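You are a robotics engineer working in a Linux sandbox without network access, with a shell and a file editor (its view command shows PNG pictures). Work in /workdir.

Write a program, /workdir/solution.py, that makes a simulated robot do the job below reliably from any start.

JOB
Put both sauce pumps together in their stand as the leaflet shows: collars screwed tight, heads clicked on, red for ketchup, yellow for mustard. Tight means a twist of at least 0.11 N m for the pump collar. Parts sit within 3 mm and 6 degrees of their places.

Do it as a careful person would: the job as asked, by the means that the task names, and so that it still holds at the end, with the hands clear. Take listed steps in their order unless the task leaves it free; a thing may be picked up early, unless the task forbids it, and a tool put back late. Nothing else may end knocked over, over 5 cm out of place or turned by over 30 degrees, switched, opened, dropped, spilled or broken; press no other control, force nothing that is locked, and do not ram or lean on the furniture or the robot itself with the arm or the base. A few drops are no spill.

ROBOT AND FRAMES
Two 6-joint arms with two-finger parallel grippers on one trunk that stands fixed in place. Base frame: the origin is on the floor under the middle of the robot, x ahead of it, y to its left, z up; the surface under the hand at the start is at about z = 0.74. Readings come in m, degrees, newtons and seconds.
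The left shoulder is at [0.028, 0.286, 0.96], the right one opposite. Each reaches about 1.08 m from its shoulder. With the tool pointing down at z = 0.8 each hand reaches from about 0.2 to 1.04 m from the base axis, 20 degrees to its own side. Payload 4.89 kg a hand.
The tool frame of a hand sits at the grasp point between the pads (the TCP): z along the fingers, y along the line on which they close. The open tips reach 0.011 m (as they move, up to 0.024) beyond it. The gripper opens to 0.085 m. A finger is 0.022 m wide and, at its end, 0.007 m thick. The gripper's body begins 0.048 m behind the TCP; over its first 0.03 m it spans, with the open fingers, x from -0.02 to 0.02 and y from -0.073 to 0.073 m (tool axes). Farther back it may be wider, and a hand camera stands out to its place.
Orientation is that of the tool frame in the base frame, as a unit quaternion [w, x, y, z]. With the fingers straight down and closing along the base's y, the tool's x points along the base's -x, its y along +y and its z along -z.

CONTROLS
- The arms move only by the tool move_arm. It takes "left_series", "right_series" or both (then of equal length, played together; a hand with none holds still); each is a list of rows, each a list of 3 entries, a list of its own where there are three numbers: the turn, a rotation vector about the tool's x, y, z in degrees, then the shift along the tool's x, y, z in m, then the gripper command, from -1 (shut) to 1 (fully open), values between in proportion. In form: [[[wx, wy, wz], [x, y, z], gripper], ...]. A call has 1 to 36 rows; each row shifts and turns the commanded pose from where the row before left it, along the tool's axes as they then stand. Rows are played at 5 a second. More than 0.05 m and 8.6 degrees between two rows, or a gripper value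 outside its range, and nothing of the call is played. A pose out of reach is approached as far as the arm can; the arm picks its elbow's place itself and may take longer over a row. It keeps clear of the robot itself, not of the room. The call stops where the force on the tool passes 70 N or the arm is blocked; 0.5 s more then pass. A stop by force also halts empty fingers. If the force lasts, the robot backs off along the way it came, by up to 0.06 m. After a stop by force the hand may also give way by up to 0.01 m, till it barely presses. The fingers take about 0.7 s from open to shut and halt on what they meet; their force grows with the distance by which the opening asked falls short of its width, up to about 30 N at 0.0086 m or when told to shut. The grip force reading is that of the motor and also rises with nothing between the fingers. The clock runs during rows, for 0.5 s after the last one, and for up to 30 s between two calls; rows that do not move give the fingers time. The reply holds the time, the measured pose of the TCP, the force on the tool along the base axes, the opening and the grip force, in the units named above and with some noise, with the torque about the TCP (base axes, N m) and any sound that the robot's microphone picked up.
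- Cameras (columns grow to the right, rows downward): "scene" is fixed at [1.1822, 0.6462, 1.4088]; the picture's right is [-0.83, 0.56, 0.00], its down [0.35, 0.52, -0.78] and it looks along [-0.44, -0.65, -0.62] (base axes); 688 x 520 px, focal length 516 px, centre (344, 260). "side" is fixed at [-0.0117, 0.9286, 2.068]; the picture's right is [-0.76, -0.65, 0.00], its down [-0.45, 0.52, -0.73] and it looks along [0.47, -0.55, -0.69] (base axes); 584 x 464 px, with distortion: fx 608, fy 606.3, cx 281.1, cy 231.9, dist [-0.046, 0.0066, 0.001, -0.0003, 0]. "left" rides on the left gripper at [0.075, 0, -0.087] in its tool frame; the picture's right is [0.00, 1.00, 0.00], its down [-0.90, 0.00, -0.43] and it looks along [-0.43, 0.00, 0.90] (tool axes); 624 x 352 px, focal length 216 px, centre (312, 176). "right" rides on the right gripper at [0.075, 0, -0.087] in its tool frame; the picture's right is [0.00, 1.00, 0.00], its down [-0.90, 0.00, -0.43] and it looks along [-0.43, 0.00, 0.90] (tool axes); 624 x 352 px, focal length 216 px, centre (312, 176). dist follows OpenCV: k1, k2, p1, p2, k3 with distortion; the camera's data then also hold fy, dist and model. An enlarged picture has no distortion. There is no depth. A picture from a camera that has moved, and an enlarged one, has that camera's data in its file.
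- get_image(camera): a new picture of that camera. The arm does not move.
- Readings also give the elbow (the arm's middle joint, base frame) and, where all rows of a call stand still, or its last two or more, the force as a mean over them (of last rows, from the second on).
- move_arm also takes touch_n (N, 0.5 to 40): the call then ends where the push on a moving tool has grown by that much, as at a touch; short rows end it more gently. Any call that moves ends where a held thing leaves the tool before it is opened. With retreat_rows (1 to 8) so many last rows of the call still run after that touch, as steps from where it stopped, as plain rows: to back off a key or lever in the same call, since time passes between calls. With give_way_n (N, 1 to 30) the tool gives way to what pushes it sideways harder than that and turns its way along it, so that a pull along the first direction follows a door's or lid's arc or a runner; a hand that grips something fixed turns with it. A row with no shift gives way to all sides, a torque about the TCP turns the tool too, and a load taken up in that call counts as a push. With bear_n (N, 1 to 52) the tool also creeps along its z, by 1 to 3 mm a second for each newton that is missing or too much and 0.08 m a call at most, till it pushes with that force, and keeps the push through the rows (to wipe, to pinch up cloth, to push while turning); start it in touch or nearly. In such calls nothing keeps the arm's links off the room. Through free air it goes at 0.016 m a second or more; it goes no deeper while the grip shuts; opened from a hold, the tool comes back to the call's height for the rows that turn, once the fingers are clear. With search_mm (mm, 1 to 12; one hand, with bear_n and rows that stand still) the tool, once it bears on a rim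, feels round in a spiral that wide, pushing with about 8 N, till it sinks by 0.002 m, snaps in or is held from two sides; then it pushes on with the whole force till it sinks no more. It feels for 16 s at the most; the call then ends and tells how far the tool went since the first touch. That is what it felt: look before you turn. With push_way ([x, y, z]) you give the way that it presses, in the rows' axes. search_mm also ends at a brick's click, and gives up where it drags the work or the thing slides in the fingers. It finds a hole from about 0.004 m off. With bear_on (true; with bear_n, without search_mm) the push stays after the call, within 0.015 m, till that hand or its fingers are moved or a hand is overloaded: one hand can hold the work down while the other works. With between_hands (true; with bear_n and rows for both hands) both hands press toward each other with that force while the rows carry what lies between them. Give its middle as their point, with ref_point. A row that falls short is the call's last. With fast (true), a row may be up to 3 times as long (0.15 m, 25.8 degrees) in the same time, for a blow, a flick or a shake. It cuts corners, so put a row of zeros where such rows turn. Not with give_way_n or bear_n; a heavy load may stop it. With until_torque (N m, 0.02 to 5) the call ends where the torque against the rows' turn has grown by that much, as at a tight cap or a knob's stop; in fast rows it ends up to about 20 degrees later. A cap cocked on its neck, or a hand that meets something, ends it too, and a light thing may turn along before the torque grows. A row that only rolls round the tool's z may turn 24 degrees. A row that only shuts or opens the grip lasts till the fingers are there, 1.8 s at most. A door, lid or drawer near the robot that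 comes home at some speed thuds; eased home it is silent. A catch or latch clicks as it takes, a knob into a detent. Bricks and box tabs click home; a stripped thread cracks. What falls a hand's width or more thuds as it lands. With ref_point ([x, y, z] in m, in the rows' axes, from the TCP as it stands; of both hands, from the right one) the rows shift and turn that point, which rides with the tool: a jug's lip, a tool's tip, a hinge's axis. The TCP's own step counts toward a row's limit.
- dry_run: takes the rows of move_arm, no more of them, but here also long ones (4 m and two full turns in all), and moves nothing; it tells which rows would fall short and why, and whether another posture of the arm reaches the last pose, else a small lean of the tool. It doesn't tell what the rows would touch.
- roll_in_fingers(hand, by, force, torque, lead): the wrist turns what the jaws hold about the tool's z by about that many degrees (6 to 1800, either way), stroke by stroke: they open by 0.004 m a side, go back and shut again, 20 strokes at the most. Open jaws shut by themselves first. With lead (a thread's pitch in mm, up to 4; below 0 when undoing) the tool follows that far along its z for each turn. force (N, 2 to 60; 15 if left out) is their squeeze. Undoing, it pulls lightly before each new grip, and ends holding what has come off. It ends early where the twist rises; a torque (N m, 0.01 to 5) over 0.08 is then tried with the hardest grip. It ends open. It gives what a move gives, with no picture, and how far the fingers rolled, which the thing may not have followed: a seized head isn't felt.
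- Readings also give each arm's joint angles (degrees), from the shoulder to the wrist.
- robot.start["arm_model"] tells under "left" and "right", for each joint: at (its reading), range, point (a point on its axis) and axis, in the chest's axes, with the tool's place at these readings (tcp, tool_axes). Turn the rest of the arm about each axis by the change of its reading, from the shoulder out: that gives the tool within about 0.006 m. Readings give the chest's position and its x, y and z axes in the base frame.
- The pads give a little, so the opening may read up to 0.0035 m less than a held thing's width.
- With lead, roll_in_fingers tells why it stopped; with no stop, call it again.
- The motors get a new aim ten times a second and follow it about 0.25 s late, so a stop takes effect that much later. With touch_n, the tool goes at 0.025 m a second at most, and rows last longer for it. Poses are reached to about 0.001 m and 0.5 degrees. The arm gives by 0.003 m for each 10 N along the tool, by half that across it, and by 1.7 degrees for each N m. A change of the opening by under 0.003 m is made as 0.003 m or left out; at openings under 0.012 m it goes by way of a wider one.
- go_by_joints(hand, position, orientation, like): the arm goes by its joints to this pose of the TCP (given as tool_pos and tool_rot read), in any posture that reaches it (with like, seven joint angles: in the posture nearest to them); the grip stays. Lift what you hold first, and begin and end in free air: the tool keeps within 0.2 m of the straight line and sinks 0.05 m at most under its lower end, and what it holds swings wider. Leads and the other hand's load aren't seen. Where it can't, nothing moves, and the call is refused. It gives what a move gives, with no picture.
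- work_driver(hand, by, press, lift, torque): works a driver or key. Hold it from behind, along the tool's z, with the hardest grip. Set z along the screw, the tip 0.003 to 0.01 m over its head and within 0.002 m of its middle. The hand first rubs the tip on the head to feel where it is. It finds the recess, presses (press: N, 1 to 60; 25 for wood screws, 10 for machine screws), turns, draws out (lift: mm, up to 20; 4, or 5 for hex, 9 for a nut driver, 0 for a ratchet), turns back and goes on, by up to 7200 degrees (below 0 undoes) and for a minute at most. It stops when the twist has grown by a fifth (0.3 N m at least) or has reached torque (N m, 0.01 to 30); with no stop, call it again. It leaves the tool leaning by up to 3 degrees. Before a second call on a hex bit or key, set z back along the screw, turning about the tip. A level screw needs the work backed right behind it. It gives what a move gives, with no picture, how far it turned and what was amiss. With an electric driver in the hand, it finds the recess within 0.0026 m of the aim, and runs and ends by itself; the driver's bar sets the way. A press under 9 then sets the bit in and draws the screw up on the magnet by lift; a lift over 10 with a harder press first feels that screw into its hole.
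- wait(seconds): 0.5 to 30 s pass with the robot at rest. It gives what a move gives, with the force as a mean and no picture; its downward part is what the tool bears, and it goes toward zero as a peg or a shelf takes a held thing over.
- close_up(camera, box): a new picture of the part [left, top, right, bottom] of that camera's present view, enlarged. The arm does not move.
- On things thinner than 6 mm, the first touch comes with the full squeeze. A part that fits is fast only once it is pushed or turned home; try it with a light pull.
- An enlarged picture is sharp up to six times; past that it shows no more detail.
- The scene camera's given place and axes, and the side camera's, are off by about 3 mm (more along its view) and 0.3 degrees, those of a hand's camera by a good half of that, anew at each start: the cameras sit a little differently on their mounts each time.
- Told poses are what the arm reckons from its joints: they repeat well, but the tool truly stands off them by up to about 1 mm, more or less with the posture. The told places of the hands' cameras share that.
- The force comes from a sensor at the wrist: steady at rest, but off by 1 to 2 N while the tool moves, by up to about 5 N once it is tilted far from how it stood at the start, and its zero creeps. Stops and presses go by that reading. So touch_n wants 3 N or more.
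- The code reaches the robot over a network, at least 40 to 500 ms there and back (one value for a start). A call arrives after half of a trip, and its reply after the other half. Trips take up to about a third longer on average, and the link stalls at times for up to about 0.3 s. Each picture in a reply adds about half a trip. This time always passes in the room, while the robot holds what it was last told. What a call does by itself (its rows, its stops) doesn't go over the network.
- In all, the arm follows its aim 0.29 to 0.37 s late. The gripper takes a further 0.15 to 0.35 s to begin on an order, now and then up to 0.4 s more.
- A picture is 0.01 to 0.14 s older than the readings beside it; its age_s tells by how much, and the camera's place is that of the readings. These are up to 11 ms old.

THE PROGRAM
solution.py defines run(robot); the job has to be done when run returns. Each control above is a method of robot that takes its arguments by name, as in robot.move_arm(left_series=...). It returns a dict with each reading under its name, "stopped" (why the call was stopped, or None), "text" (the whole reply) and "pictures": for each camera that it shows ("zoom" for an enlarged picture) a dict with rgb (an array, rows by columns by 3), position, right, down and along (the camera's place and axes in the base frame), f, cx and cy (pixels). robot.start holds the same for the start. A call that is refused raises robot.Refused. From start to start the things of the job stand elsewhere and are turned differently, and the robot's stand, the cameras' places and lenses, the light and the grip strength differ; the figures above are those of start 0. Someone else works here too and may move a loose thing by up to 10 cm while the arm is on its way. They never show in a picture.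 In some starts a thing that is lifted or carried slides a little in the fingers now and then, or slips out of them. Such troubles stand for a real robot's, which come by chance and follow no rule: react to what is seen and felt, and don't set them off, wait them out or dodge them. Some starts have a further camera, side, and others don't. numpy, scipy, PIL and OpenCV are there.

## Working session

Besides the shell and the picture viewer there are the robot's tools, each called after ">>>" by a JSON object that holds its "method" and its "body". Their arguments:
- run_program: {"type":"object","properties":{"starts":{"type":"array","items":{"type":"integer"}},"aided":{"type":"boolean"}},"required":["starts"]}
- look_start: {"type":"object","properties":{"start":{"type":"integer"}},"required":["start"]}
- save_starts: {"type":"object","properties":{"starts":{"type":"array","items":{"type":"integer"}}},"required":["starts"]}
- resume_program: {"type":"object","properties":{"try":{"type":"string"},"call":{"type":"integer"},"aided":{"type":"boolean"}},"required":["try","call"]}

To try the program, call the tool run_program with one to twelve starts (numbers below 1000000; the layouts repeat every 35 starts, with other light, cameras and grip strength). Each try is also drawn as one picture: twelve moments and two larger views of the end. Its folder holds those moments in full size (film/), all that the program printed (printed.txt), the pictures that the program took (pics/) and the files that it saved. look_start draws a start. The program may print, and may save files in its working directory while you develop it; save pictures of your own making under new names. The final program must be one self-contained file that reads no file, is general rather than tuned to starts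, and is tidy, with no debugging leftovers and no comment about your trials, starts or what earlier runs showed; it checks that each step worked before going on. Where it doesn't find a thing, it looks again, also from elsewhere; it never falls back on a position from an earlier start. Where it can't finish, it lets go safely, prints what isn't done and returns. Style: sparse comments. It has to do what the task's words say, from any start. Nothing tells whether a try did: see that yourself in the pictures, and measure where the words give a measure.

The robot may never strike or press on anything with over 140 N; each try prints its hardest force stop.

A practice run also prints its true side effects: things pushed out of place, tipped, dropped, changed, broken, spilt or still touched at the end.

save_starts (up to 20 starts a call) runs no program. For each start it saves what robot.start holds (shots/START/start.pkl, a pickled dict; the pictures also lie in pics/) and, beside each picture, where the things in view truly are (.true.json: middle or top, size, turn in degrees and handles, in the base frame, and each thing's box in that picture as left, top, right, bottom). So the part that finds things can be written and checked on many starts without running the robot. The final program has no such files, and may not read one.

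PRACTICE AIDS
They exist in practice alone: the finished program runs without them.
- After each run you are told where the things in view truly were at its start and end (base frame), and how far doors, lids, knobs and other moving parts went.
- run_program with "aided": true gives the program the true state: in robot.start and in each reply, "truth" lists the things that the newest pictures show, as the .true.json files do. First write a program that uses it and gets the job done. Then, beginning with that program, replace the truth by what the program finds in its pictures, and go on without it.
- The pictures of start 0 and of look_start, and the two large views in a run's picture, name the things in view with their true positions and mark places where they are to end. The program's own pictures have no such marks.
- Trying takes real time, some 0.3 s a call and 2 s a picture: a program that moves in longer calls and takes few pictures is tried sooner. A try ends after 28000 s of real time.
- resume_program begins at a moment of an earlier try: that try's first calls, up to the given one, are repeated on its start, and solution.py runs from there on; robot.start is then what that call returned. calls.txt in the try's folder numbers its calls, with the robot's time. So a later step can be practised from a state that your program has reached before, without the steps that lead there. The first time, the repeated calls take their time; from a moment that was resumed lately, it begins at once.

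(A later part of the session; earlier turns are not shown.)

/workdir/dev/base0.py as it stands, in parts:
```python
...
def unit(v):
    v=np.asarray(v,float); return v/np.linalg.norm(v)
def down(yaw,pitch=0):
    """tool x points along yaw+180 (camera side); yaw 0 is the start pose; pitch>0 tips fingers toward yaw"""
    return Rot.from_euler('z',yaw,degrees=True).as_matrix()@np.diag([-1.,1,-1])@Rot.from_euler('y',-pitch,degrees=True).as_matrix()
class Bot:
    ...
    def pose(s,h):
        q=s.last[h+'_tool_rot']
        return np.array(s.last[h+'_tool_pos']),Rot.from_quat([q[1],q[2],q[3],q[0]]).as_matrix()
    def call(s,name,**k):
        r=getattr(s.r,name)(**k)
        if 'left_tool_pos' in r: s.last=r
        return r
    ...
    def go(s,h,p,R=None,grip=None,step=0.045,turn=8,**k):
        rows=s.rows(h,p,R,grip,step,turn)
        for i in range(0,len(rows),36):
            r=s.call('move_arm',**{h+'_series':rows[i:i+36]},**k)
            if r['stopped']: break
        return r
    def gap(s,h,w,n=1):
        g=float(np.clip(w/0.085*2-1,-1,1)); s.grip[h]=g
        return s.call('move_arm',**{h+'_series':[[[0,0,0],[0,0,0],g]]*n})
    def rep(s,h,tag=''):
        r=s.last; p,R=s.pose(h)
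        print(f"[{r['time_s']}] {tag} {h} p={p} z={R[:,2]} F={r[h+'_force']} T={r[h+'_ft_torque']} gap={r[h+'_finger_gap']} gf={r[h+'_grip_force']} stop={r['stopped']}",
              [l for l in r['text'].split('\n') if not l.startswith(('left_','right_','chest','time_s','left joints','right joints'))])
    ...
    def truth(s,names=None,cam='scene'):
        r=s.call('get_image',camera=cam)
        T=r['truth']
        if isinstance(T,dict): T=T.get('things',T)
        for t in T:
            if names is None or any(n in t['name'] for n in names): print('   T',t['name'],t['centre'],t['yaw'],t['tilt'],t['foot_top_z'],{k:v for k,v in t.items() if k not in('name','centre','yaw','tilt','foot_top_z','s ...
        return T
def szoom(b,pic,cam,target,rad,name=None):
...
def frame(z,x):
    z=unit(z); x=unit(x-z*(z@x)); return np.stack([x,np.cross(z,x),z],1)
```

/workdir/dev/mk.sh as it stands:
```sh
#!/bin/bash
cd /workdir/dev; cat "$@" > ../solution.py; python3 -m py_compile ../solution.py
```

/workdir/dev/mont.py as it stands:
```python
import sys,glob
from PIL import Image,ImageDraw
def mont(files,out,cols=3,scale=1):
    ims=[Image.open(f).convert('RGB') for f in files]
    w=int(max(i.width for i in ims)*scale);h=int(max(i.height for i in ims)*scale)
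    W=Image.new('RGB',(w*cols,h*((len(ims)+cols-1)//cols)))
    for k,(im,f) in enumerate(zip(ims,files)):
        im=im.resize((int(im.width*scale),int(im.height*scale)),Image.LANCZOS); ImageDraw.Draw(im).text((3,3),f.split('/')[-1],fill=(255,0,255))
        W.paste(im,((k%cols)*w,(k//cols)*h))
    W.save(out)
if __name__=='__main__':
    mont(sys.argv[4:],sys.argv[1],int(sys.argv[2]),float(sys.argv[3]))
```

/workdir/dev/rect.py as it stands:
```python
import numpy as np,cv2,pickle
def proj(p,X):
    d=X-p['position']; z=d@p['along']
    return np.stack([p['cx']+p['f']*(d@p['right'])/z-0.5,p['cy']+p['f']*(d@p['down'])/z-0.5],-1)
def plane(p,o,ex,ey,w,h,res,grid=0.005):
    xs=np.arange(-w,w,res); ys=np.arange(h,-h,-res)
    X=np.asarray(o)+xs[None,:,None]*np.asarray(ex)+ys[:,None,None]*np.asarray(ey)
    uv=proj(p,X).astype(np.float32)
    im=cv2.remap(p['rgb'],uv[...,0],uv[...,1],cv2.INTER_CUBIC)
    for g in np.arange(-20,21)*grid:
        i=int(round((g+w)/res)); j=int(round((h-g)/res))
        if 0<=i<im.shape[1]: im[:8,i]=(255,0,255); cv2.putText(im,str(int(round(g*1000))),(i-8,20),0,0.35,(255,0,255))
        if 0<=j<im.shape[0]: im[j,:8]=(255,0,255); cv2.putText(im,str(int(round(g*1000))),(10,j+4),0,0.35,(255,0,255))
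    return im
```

View /tmp/a.png

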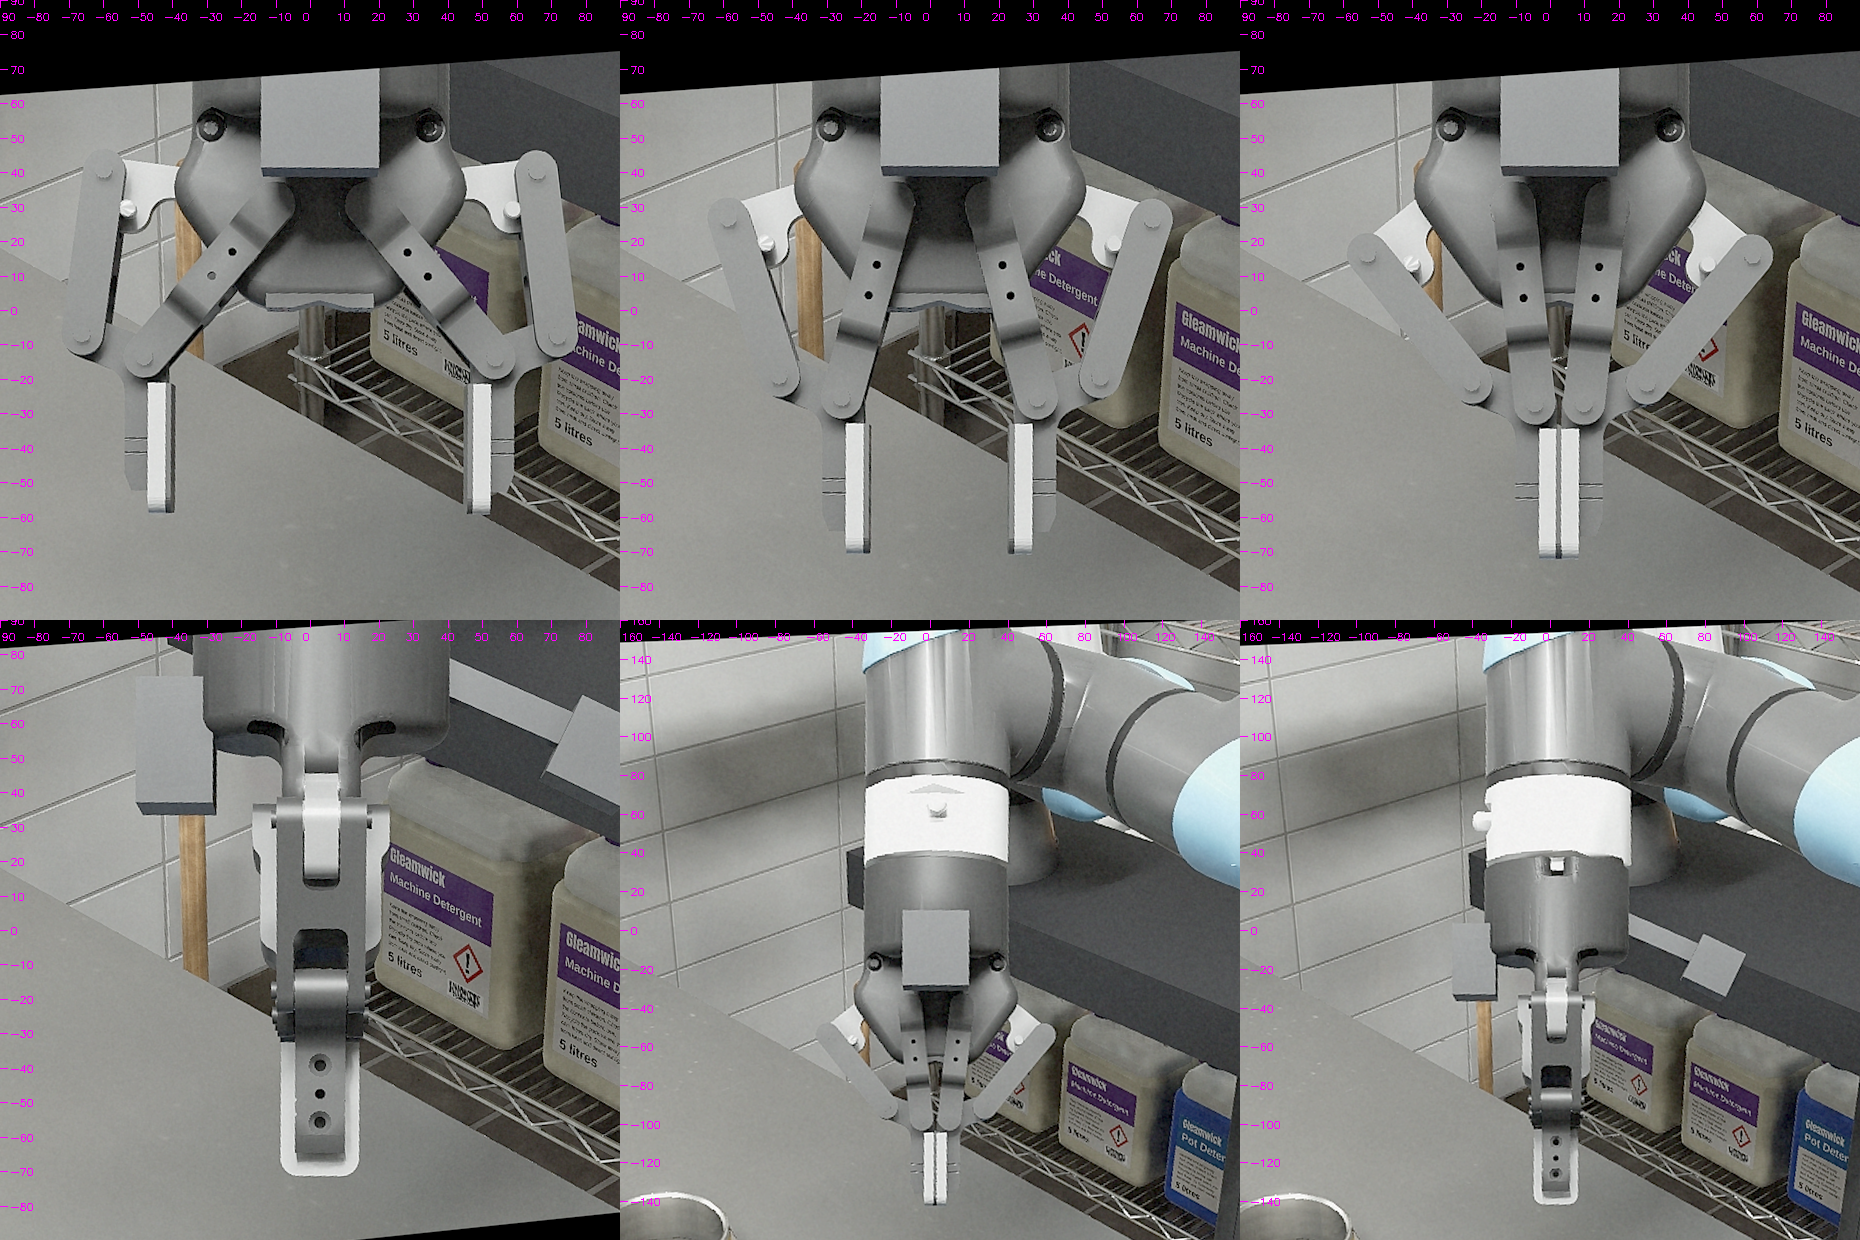

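View /tmp/b.png

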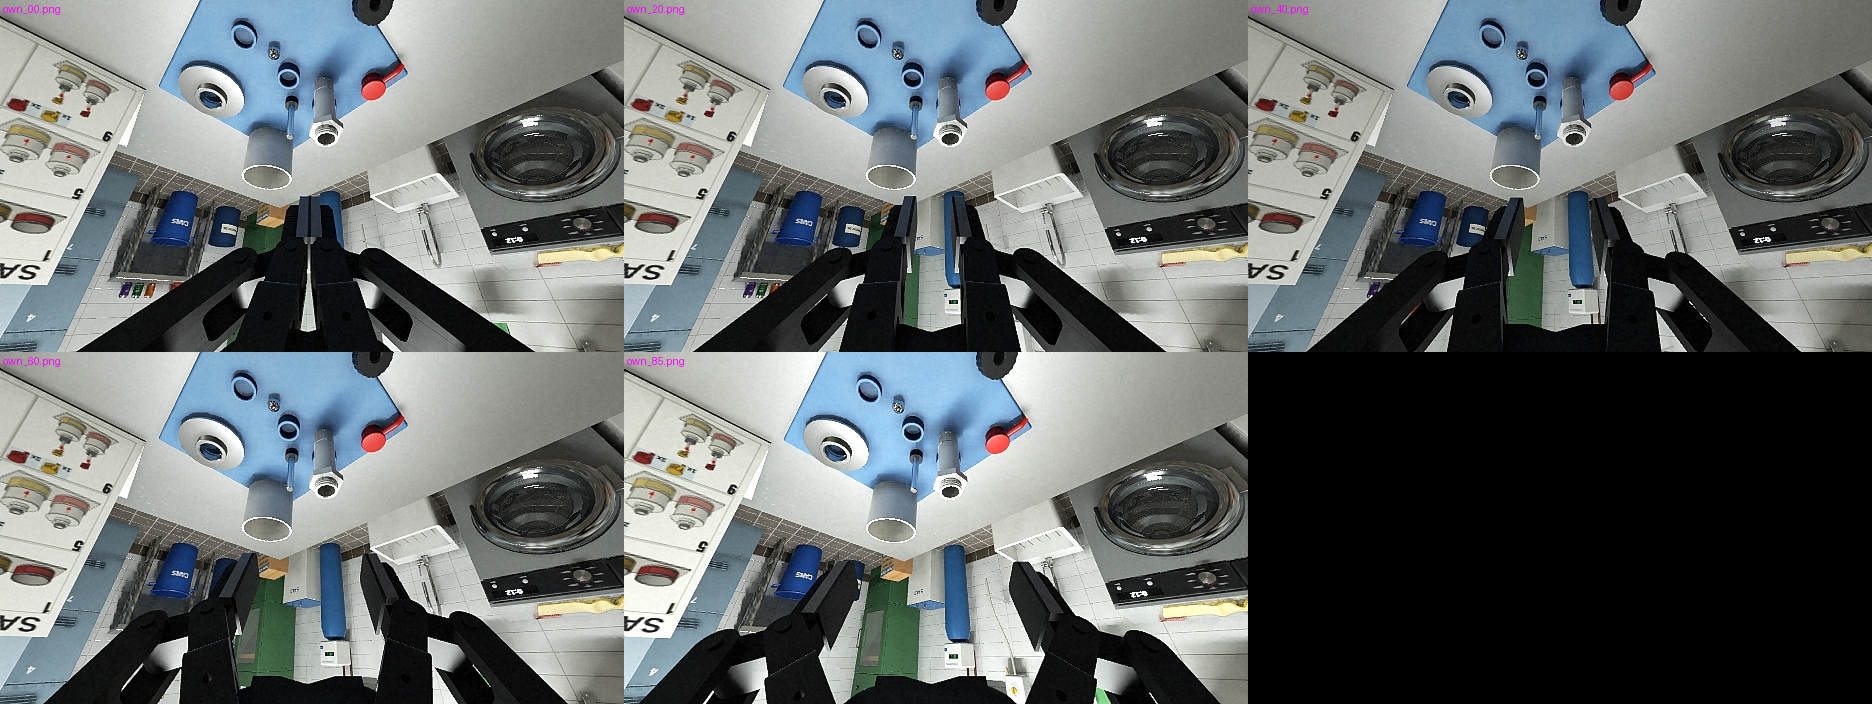

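```bash
cd /workdir/dev && cat >> base0.py <<'EOF'
def tip(w): return 0.0243-0.0572+np.sqrt(0.0572**2-(w/2-0.0054)**2)
UP=np.array([0,0,1.])
EOF
cat > e3.py <<'EOF'
def run(robot):
    b=Bot(robot); h='left'
    sc=robot.start['pictures']['scene']
    W=np.array([0.755+0.058*np.cos(np.radians(73)),-0.042+0.058*np.sin(np.radians(73)),0])
    def show(name,below,rad):
        P=np.array([0.8,0.25,1.02]); d=unit(P-sc['position']); z=unit(np.array([0,0,-1.])+d*d[2])
        p0,R0=b.pose(h)
        R=frame(z,d); b.go(h,P,R); b.rep(h,'show')
        szoom(b,sc,'scene',P+z*below,rad,name+'_side')
        r=b.call('get_image',camera=h); Image.fromarray(r['pictures'][h]['rgb']).save(name+'_own.png')
        if name in('cover','collar','head','plunger','barrel'):
            z2=unit(z-d*0.9); b.go(h,P,frame(z2,d)); b.rep(h,'show2')
            szoom(b,sc,'scene',P+z2*below,rad,name+'_under')
    def pick(xy,ztip,w,opening,yaw,g=0.0):
        R=down(yaw); z=ztip+tip(w)
        b.go(h,[xy[0],xy[1],0.95],R); b.gap(h,opening)
        b.go(h,[xy[0],xy[1],z+0.03],R); b.go(h,[xy[0],xy[1],z],R,step=0.005,touch_n=6); b.rep(h,'at')
        b.gap(h,g); b.rep(h,'shut')
        p=b.pose(h)[0]
        b.go(h,[xy[0],xy[1],1.0],R); b.rep(h,'lift')
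        return p
    def place(p,R,name,opening,above=0.03,force=8,extra=0.006):
        b.go(h,[p[0],p[1],1.03],R); b.go(h,p+UP*above,R); b.rep(h,'above')
        szoom(b,sc,'scene',p-UP*0.02,0.08,name+'_above')
        b.go(h,p-UP*extra,R,step=0.004,touch_n=force); b.rep(h,'down')
        szoom(b,sc,'scene',p-UP*0.02,0.08,name+'_down')
        b.gap(h,opening); b.rep(h,'open')
        b.go(h,[p[0],p[1],1.03],R)
        szoom(b,sc,'scene',p-UP*0.03,0.08,name+'_done')
        b.truth([name,'stand'])
    p=pick([0.965-0.042,0.309],0.813,0.004,0.025,90)
    show('jar',0.04,0.07)
    place(W+[-0.042,0,p[2]-0.003],down(90),'jar',0.02,above=0.06)
    p=pick([0.93,0.175],0.760,0.042,0.06,0)
    show('cover',0.02,0.05)
    place(W+[0,0,p[2]+0.076],down(0),'cover',0.06)
    p=pick([0.803,0.284],0.832,0.039,0.06,92)
    show('barrel',0.06,0.07)
    place(W+[0,0,p[2]+0.016],down(73),'barrel',0.06,above=0.095)
    p=pick([0.814,0.201],0.752,0.016,0.028,90)
    show('ball',0.02,0.03)
    place(W+[0,0,p[2]+0.122],down(0),'ball',0.03,extra=0)
EOF
./mk.sh base0.py e3.py
```

```text
(no output)
```

>>> {"method": "run_program", "body": {"starts": [0], "aided": true}}

```text
start 0: the program ran to its end; ended at 113 s after 76 calls; force stops 0; side effects: none; picture: runs/007_start0/film.png
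truly, at the start (base frame, m): sauce pump stand middle [0.755, -0.042, 0.765], turned -107.0 degrees; sauce jar middle [0.965, 0.309, 0.79], turned 76.0 degrees; steel jar cover middle [0.93, 0.175, 0.759], turned -90.0 degrees; pump barrel middle [0.803, 0.284, 0.801], turned 2.0 degrees; valve ball middle [0.814, 0.201, 0.756], turned -21.0 degrees; pump spring middle [0.846, 0.344, 0.773], turned -174.0 degrees; pump plunger middle [0.858, 0.27, 0.787], turned -95.0 degrees; sauce jar middle [0.977, -0.455, 0.79], turned -55.0 degrees; steel jar cover middle [0.928, -0.266, 0.759], turned -15.0 degrees; pump barrel middle [0.843, -0.443, 0.801], turned 75.0 degrees; valve ball middle [0.831, -0.205, 0.748], turned -21.0 degrees; pump spring middle [0.666, -0.456, 0.75], turned 79.0 degrees; pump plunger middle [0.807, -0.168, 0.748], turned 1.0 degrees; pump collar middle [0.696, 0.241, 0.754], turned 86.0 degrees; red pump head middle [0.732, 0.329, 0.759], turned -91.0 degrees; pump collar middle [0.72, -0.319, 0.756], turned 151.0 degrees
truly, at the end (base frame, m): sauce pump stand middle [0.755, -0.042, 0.765], turned -107.0 degrees; sauce jar middle [0.773, 0.015, 0.79], turned 79.0 degrees; steel jar cover middle [0.773, 0.014, 0.838], turned -90.0 degrees; pump barrel middle [0.773, 0.013, 0.817], turned -17.0 degrees; valve ball middle [0.773, 0.014, 0.777], turned -107.0 degrees; pump spring middle [0.846, 0.344, 0.773], turned -174.0 degrees; pump plunger middle [0.858, 0.27, 0.787], turned -95.0 degrees; sauce jar middle [0.977, -0.455, 0.79], turned -55.0 degrees; steel jar cover middle [0.928, -0.266, 0.759], turned -15.0 degrees; pump barrel middle [0.843, -0.443, 0.801], turned 75.0 degrees; valve ball middle [0.831, -0.205, 0.748], turned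 -21.0 degrees; pump spring middle [0.666, -0.456, 0.75], turned 79.0 degrees; pump plunger middle [0.807, -0.168, 0.748], turned 1.0 degrees; pump collar middle [0.696, 0.241, 0.754], turned 86.0 degrees; red pump head middle [0.732, 0.329, 0.759], turned -91.0 degrees; pump collar middle [0.72, -0.319, 0.756], turned 151.0 degrees
07  -1.    ] F=[0.3, -0.6, -0.9] T=[0.08, 0.05, -0.01] gap=0.0393 gf=29.6 stop=None []
[68.7] show left p=[0.7996 0.2504 1.0209] z=[ 0.4005  0.4168 -0.816 ] F=[-1.8, -1.8, -1.2] T=[0.27, -0.22, -0.03] gap=0.0393 gf=29.3 stop=None []
[71.6] show2 left p=[0.8004 0.2497 1.0199] z=[ 0.6775  0.7008 -0.2234] F=[-2.9, -3.9, -1.9] T=[0.28, -0.19, 0.05] gap=0.0393 gf=29.4 stop=None []
[77.0] above left p=[0.7718 0.0128 0.9659] z=[ 0.008 -0.004 -1.   ] F=[-0.4, -0.5, 0.1] T=[0.06, -0.05, 0.0] gap=0.0393 gf=29.3 stop=None []
[83.4] down left p=[0.7728 0.0129 0.8718] z=[-0.0012  0.0016 -1.    ] F=[-0.6, -0.2, 1.7] T=[0.06, -0.07, 0.02] gap=0.0393 gf=29.9 stop=stopped in row 26 (left hand): the force on the tool changed by as much as was asked; the commanded pose now lies on the row's line, as far along as the tool got ["stopped in row 26 (left hand): the force on the tool changed by as much as was asked; the commanded pose now lies on the row's line, as far along as the tool got"]
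[86.3] open left p=[0.7713 0.0126 0.8717] z=[-0.0012  0.0016 -1.    ] F=[0.0, -0.4, 0.4] T=[0.05, 0.0, 0.01] gap=0.0601 gf=0.2 stop=None []
   T sauce pump stand [0.755, -0.042, 0.765] -107.0 0 [0.74, 0.79] 
   T pump barrel [0.773, 0.013, 0.817] -17.0 0 [0.764, 0.87] 
   T pump barrel [0.843, -0.443, 0.801] 75.0 0 [0.748, 0.854] 
[95.8] at left p=[0.8142 0.2017 0.7764] z=[-0.0043  0.0071 -1.    ] F=[0.0, 0.3, -0.2] T=[-0.05, 0.0, 0.01] gap=0.0279 gf=0.1 stop=None []
[97.4] shut left p=[0.8142 0.2018 0.7766] z=[-0.0043  0.0042 -1.    ] F=[-0.1, 0.2, -0.2] T=[-0.04, -0.02, 0.01] gap=0.016 gf=29.6 stop=None []
[99.1] lift left p=[0.8133 0.2009 0.9995] z=[ 0.0014 -0.0014 -1.    ] F=[0.4, -0.2, 0.4] T=[0.04, 0.06, -0.01] gap=0.016 gf=29.5 stop=None []
[101.3] show left p=[0.8002 0.2501 1.0206] z=[ 0.4013  0.4151 -0.8165] F=[-1.8, -2.0, -2.1] T=[0.36, -0.31, -0.01] gap=0.016 gf=30.0 stop=None []
[106.1] above left p=[0.7719 0.0137 0.9297] z=[ 0.002 -0.    -1.   ] F=[0.1, -0.5, 0.9] T=[0.07, 0.03, 0.0] gap=0.016 gf=29.8 stop=None []
[109.0] down left p=[0.7722 0.0135 0.8979] z=[-0.     0.002 -1.   ] F=[-0.2, -0.3, 0.6] T=[0.04, -0.02, 0.0] gap=0.016 gf=30.2 stop=None []
[110.8] open left p=[0.7722 0.0135 0.898 ] z=[-0.     0.002 -1.   ] F=[0.0, -0.5, 0.6] T=[0.07, 0.0, 0.0] gap=0.0304 gf=0.0 stop=None []
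   T sauce pump stand [0.755, -0.042, 0.765] -107.0 0 [0.74, 0.79] 
   T valve ball [0.773, 0.014, 0.777] -107.0 14 [0.767, 0.787] 
   T valve ball [0.831, -0.205, 0.748] -21.0 131 [0.736, 0.76]
```

```bash
cd /workdir/runs/007_start0; cut -c1-200 printed.txt | head -48; python3 - <<'EOF'
import sys; sys.path.insert(0,'/workdir/dev')
from rect import *
from PIL import Image
from scipy.spatial.transform import Rotation as Rot
L=lambda n: pickle.load(open(n+'.pkl','rb'))
def pose(s):
    q=s['left_tool_rot']; return np.array(s['left_tool_pos']),Rot.from_quat([q[1],q[2],q[3],q[0]]).as_matrix()
ims=[]
for n,below,rad in [('jar_side',0.04,0.09),('cover_side',0.02,0.05),('barrel_side',0.055,0.06)]:
    p=L(n); P,R=pose(p['state'])
    im=plane(p,P+R[:,2]*below,R[:,1],-R[:,2],rad,rad,2*rad/620,0.005 if rad<0.08 else 0.01)
    ims.append(cv2.resize(im,(620,620)))
for n in ['cover_under','barrel_under','ball_side']:
    ims.append(cv2.resize(L(n)['rgb'][:,84:604],(620,620)))
Image.fromarray(np.vstack([np.hstack(ims[:3]),np.hstack(ims[3:])])).save('/tmp/a.png')
EOF
python3 ../../dev/mont.py /tmp/b.png 4 0.68 {jar,cover,barrel,ball}_own.png {jar,cover,barrel,ball}_above.png {jar,cover,barrel,ball}_done.png
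```

```text
[8.1] at left p=[0.9235 0.309  0.8371] z=[ 0.0042  0.0071 -1.    ] F=[-0.4, 0.3, 0.3] T=[-0.04, -0.04, 0.01] gap=0.0252 gf=0.1 stop=None []
[9.6] shut left p=[0.9234 0.309  0.837 ] z=[ 0.0014  0.0071 -1.    ] F=[-0.1, 0.4, 0.7] T=[-0.05, 0.0, 0.01] gap=0.0044 gf=27.2 stop=None []
[11.2] lift left p=[0.923  0.3095 1.0002] z=[-0.     -0.0028 -1.    ] F=[-0.1, -0.5, -1.0] T=[0.07, 0.03, -0.01] gap=0.0044 gf=27.0 stop=None []
[13.5] show left p=[0.8003 0.2506 1.0188] z=[ 0.3984  0.4165 -0.8172] F=[-1.8, -1.3, -2.9] T=[0.3, -0.26, -0.03] gap=0.0044 gf=26.6 stop=None []
[18.4] above left p=[0.7302 0.013  0.894 ] z=[ 0.0028  0.     -1.    ] F=[-0.2, -0.7, -0.2] T=[0.11, 0.02, 0.01] gap=0.0044 gf=26.5 stop=None []
[21.1] down left p=[0.7309 0.0141 0.8739] z=[ 0.0042  0.0014 -1.    ] F=[-0.5, 0.6, -1.0] T=[0.04, -0.06, 0.02] gap=0.0044 gf=27.3 stop=stopped in row 8 (left hand): the force on the tool changed by a
[22.9] open left p=[0.7301 0.0132 0.874 ] z=[ 0.     -0.0057 -1.    ] F=[-0.4, -0.6, 0.9] T=[0.09, -0.04, -0.01] gap=0.0199 gf=0.1 stop=None []
   T sauce pump stand [0.755, -0.042, 0.765] -107.0 0 [0.74, 0.79] 
   T sauce jar [0.773, 0.016, 0.79] 79.0 0 [0.748, 0.833] 
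   T steel jar cover [0.93, 0.175, 0.759] -90.0 0 [0.748, 0.77] 
   T sauce jar [0.977, -0.455, 0.79] -55.0 0 [0.748, 0.833] 
   T steel jar cover [0.928, -0.266, 0.759] -15.0 0 [0.748, 0.77] 
[33.7] at left p=[0.9302 0.1755 0.7823] z=[ 0.002  0.    -1.   ] F=[-0.3, -1.0, 0.7] T=[0.13, -0.04, 0.01] gap=0.0601 gf=0.0 stop=None []
[35.9] shut left p=[0.9302 0.1755 0.7824] z=[ 0.002 -0.002 -1.   ] F=[-0.8, -0.9, 0.4] T=[0.15, -0.14, -0.01] gap=0.0428 gf=29.3 stop=None []
[37.5] lift left p=[0.9273 0.1748 0.9237] z=[ 0.004  0.002 -1.   ] F=[-0.5, -0.5, -1.1] T=[0.08, -0.07, -0.01] gap=0.0428 gf=29.5 stop=None ['left hand out of reach, approached as far as the arm can: 
[39.9] show left p=[0.8003 0.2497 1.0193] z=[ 0.4     0.4125 -0.8184] F=[-1.6, -1.9, -2.5] T=[0.3, -0.25, 0.0] gap=0.0428 gf=30.1 stop=None []
[42.9] show2 left p=[0.8004 0.2503 1.0202] z=[ 0.6785  0.7003 -0.2219] F=[-2.6, -3.7, -3.0] T=[0.29, -0.21, 0.06] gap=0.0428 gf=29.5 stop=None []
[48.0] above left p=[0.7726 0.0133 0.8885] z=[ 0.004 -0.008 -1.   ] F=[-0.2, 0.3, -0.6] T=[-0.05, -0.03, 0.0] gap=0.0428 gf=29.1 stop=None []
[51.0] down left p=[0.7722 0.0127 0.8664] z=[ 0.002 -0.002 -1.   ] F=[-0.3, -0.5, -0.9] T=[0.07, -0.03, -0.01] gap=0.0433 gf=29.3 stop=stopped in row 9 (left hand): the force on the tool changed by as
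[53.0] open left p=[0.7717 0.0132 0.8666] z=[ 0.002 -0.004 -1.   ] F=[0.0, -0.8, -0.3] T=[0.12, 0.01, -0.01] gap=0.0605 gf=0.1 stop=None []
   T sauce pump stand [0.755, -0.042, 0.765] -107.0 0 [0.74, 0.79] 
   T steel jar cover [0.772, 0.013, 0.841] -90.0 4 [0.826, 0.857] 
   T steel jar cover [0.928, -0.266, 0.759] -15.0 0 [0.748, 0.77] 
[62.6] at left p=[0.8031 0.284  0.8542] z=[ 0.0029 -0.0056 -1.    ] F=[-0.2, -0.3, 0.4] T=[0.03, -0.02, 0.01] gap=0.0605 gf=0.0 stop=None []
[64.8] shut left p=[0.8031 0.2839 0.8543] z=[ 0.0029 -0.0056 -1.    ] F=[0.0, -0.2, 0.7] T=[0.04, -0.01, 0.01] gap=0.0393 gf=29.5 stop=None []
[66.3] lift left p=[0.8028 0.2835 0.9998] z=[-0.0015  0.007  -1.    ] F=[0.3, -0.6, -0.9] T=[0.08, 0.05, -0.01] gap=0.0393 gf=29.6 stop=None []
[68.7] show left p=[0.7996 0.2504 1.0209] z=[ 0.4005  0.4168 -0.816 ] F=[-1.8, -1.8, -1.2] T=[0.27, -0.22, -0.03] gap=0.0393 gf=29.3 stop=None []
[71.6] show2 left p=[0.8004 0.2497 1.0199] z=[ 0.6775  0.7008 -0.2234] F=[-2.9, -3.9, -1.9] T=[0.28, -0.19, 0.05] gap=0.0393 gf=29.4 stop=None []
[77.0] above left p=[0.7718 0.0128 0.9659] z=[ 0.008 -0.004 -1.   ] F=[-0.4, -0.5, 0.1] T=[0.06, -0.05, 0.0] gap=0.0393 gf=29.3 stop=None []
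[83.4] down left p=[0.7728 0.0129 0.8718] z=[-0.0012  0.0016 -1.    ] F=[-0.6, -0.2, 1.7] T=[0.06, -0.07, 0.02] gap=0.0393 gf=29.9 stop=stopped in row 26 (left hand): the force on the tool changed by 
[86.3] open left p=[0.7713 0.0126 0.8717] z=[-0.0012  0.0016 -1.    ] F=[0.0, -0.4, 0.4] T=[0.05, 0.0, 0.01] gap=0.0601 gf=0.2 stop=None []
   T sauce pump stand [0.755, -0.042, 0.765] -107.0 0 [0.74, 0.79] 
   T pump barrel [0.773, 0.013, 0.817] -17.0 0 [0.764, 0.87] 
   T pump barrel [0.843, -0.443, 0.801] 75.0 0 [0.748, 0.854] 
[95.8] at left p=[0.8142 0.2017 0.7764] z=[-0.0043  0.0071 -1.    ] F=[0.0, 0.3, -0.2] T=[-0.05, 0.0, 0.01] gap=0.0279 gf=0.1 stop=None []
[97.4] shut left p=[0.8142 0.2018 0.7766] z=[-0.0043  0.0042 -1.    ] F=[-0.1, 0.2, -0.2] T=[-0.04, -0.02, 0.01] gap=0.016 gf=29.6 stop=None []
[99.1] lift left p=[0.8133 0.2009 0.9995] z=[ 0.0014 -0.0014 -1.    ] F=[0.4, -0.2, 0.4] T=[0.04, 0.06, -0.01] gap=0.016 gf=29.5 stop=None []
[101.3] show left p=[0.8002 0.2501 1.0206] z=[ 0.4013  0.4151 -0.8165] F=[-1.8, -2.0, -2.1] T=[0.36, -0.31, -0.01] gap=0.016 gf=30.0 stop=None []
[106.1] above left p=[0.7719 0.0137 0.9297] z=[ 0.002 -0.    -1.   ] F=[0.1, -0.5, 0.9] T=[0.07, 0.03, 0.0] gap=0.016 gf=29.8 stop=None []
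[109.0] down left p=[0.7722 0.0135 0.8979] z=[-0.     0.002 -1.   ] F=[-0.2, -0.3, 0.6] T=[0.04, -0.02, 0.0] gap=0.016 gf=30.2 stop=None []
[110.8] open left p=[0.7722 0.0135 0.898 ] z=[-0.     0.002 -1.   ] F=[0.0, -0.5, 0.6] T=[0.07, 0.0, 0.0] gap=0.0304 gf=0.0 stop=None []
   T sauce pump stand [0.755, -0.042, 0.765] -107.0 0 [0.74, 0.79] 
   T valve ball [0.773, 0.014, 0.777] -107.0 14 [0.767, 0.787] 
   T valve ball [0.831, -0.205, 0.748] -21.0 131 [0.736, 0.76] 
```

View /tmp/a.png

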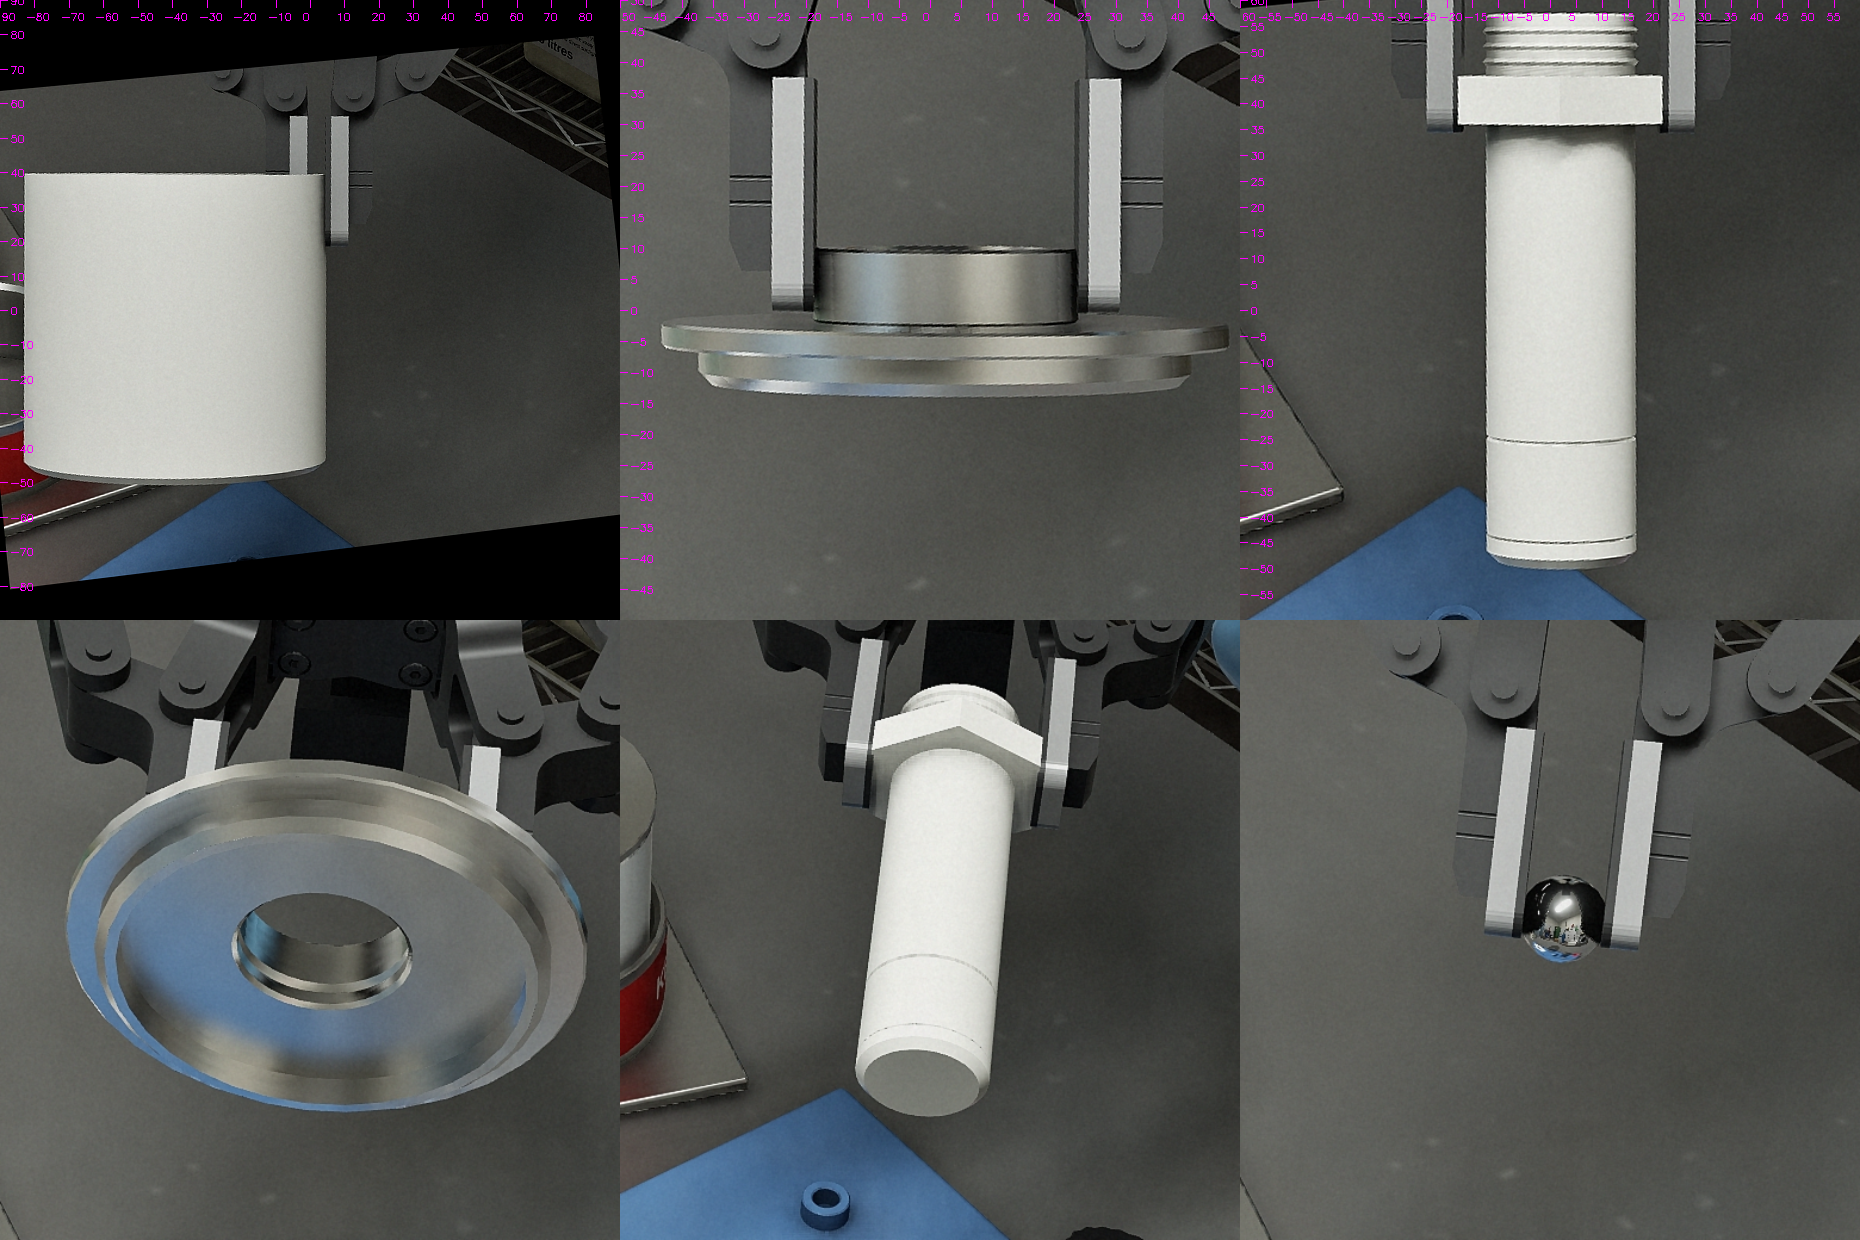

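View /tmp/b.png

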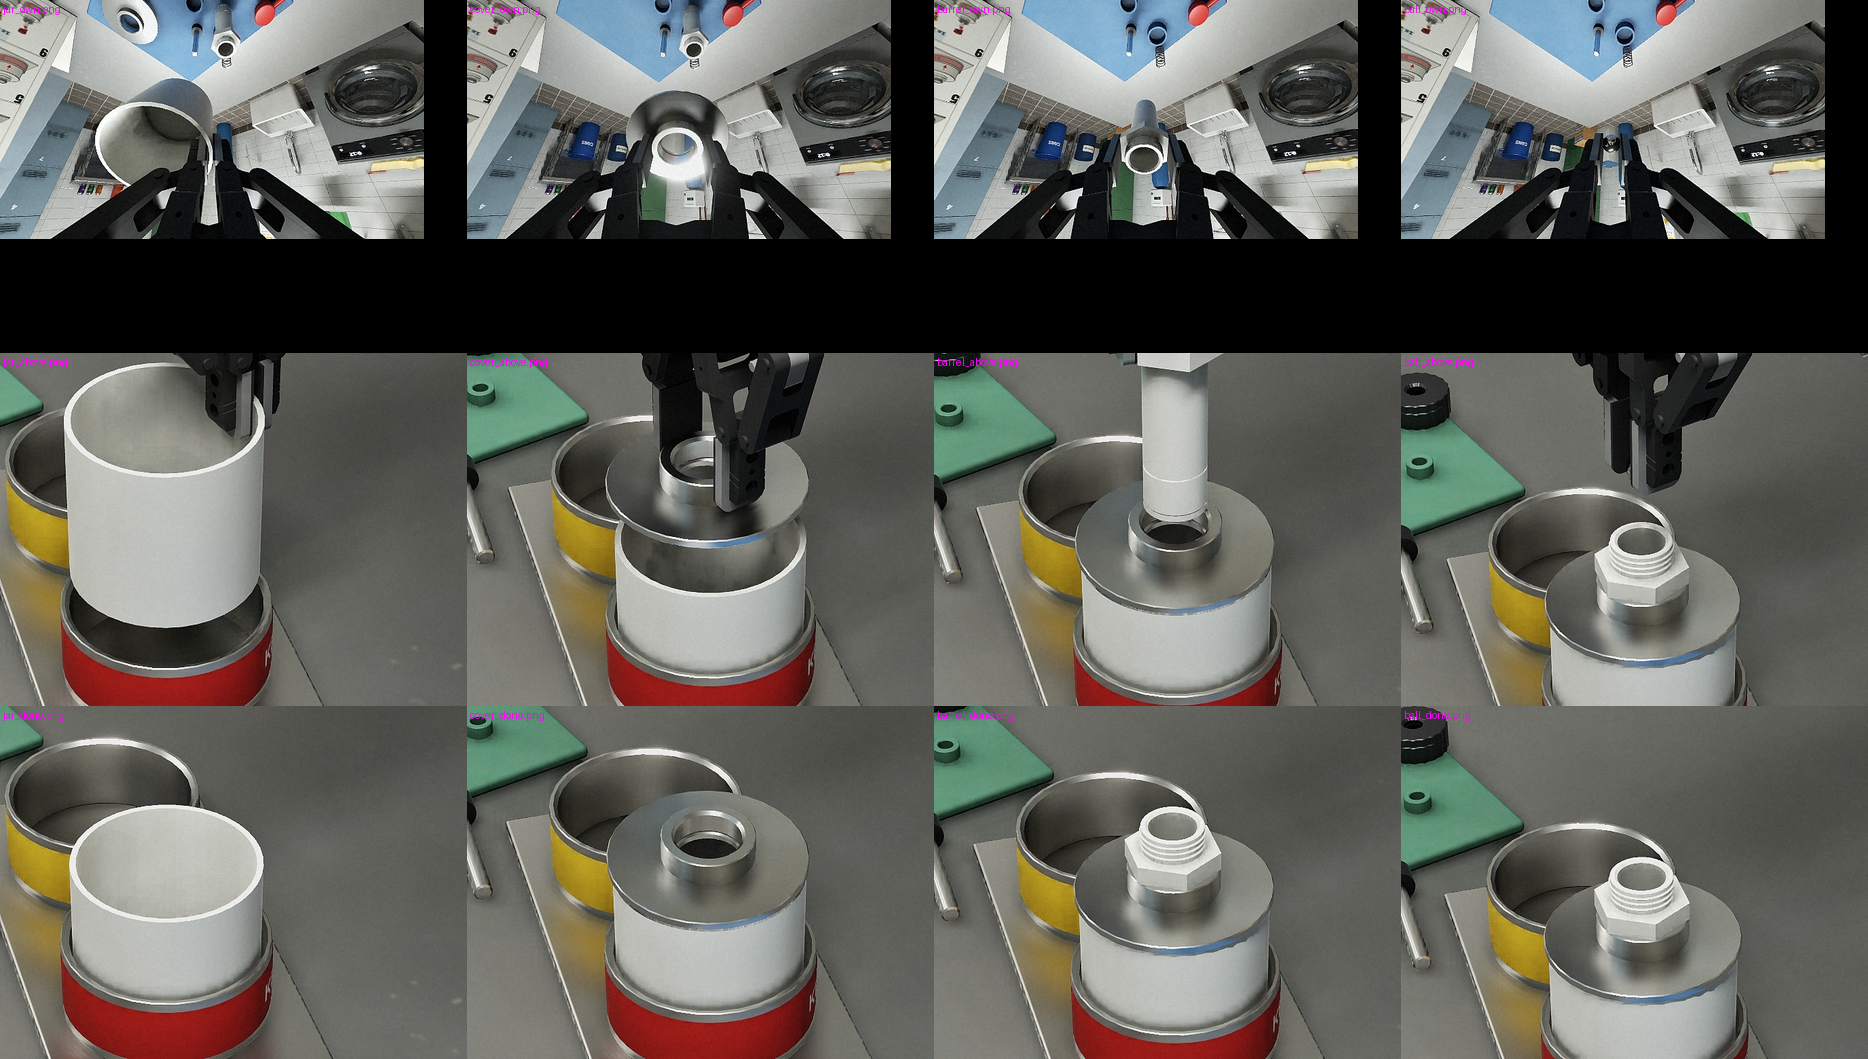

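```bash
cd /workdir/dev && tail -2 ../runs/007_start0/calls.txt; python3 - <<'EOF'
s=open('e3.py').read()
head=s[:s.index("    p=pick([0.965")]
head=head.replace("b=Bot(robot); h='left'","b=Bot(robot); h='left'; b.call('wait',seconds=0.5); b.grip[h]=-0.3").replace("W=np.array([0.755+0.058*np.cos(np.radians(73)),-0.042+0.058*np.sin(np.radians(73)),0])","W=np.array([0.7725,0.0135,0])")
open('e3h.py','w').write(head)
open('e4.py','w').write('''
    p=pick([0.846,0.344],0.783,0.02,0.04,0)
    show('spring',0.035,0.04)
    place(W+[0,0,p[2]+0.090],down(0),'spring',0.035,above=0.04,extra=0,force=4)
    p=pick([0.858,0.27],0.805,0.01,0.03,0)
    show('plunger',0.04,0.05)
    place(W+[0,0,p[2]+0.082],down(0),'plunger',0.03,above=0.05,extra=0.005,force=4)
    R=down(0)
    h='right'
    p=pick([0.72,-0.319],0.7505,0.039,0.06,0)
    P=np.array([0.72,-0.15,1.02]); d=unit(P-sc['position']); z=unit(np.array([0,0,-1.])+d*d[2])
    b.go('left',[0.6,0.35,1.03],down(0))
    b.go(h,P,frame(z,d)); szoom(b,sc,'scene',P+z*0.015,0.03,'collar_side')
    z2=unit(z-d*1.2); b.go(h,P,frame(z2,d)); szoom(b,sc,'scene',P+z2*0.015,0.03,'collar_under')
    b.go(h,W+[0,0,1.0],R); b.rep(h)
    b.truth(['collar','plunger','spring'])
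''')
EOF
./mk.sh base0.py e3h.py e4.py
```

```text
75 112.5 s close_up
76 113.0 s get_image
```

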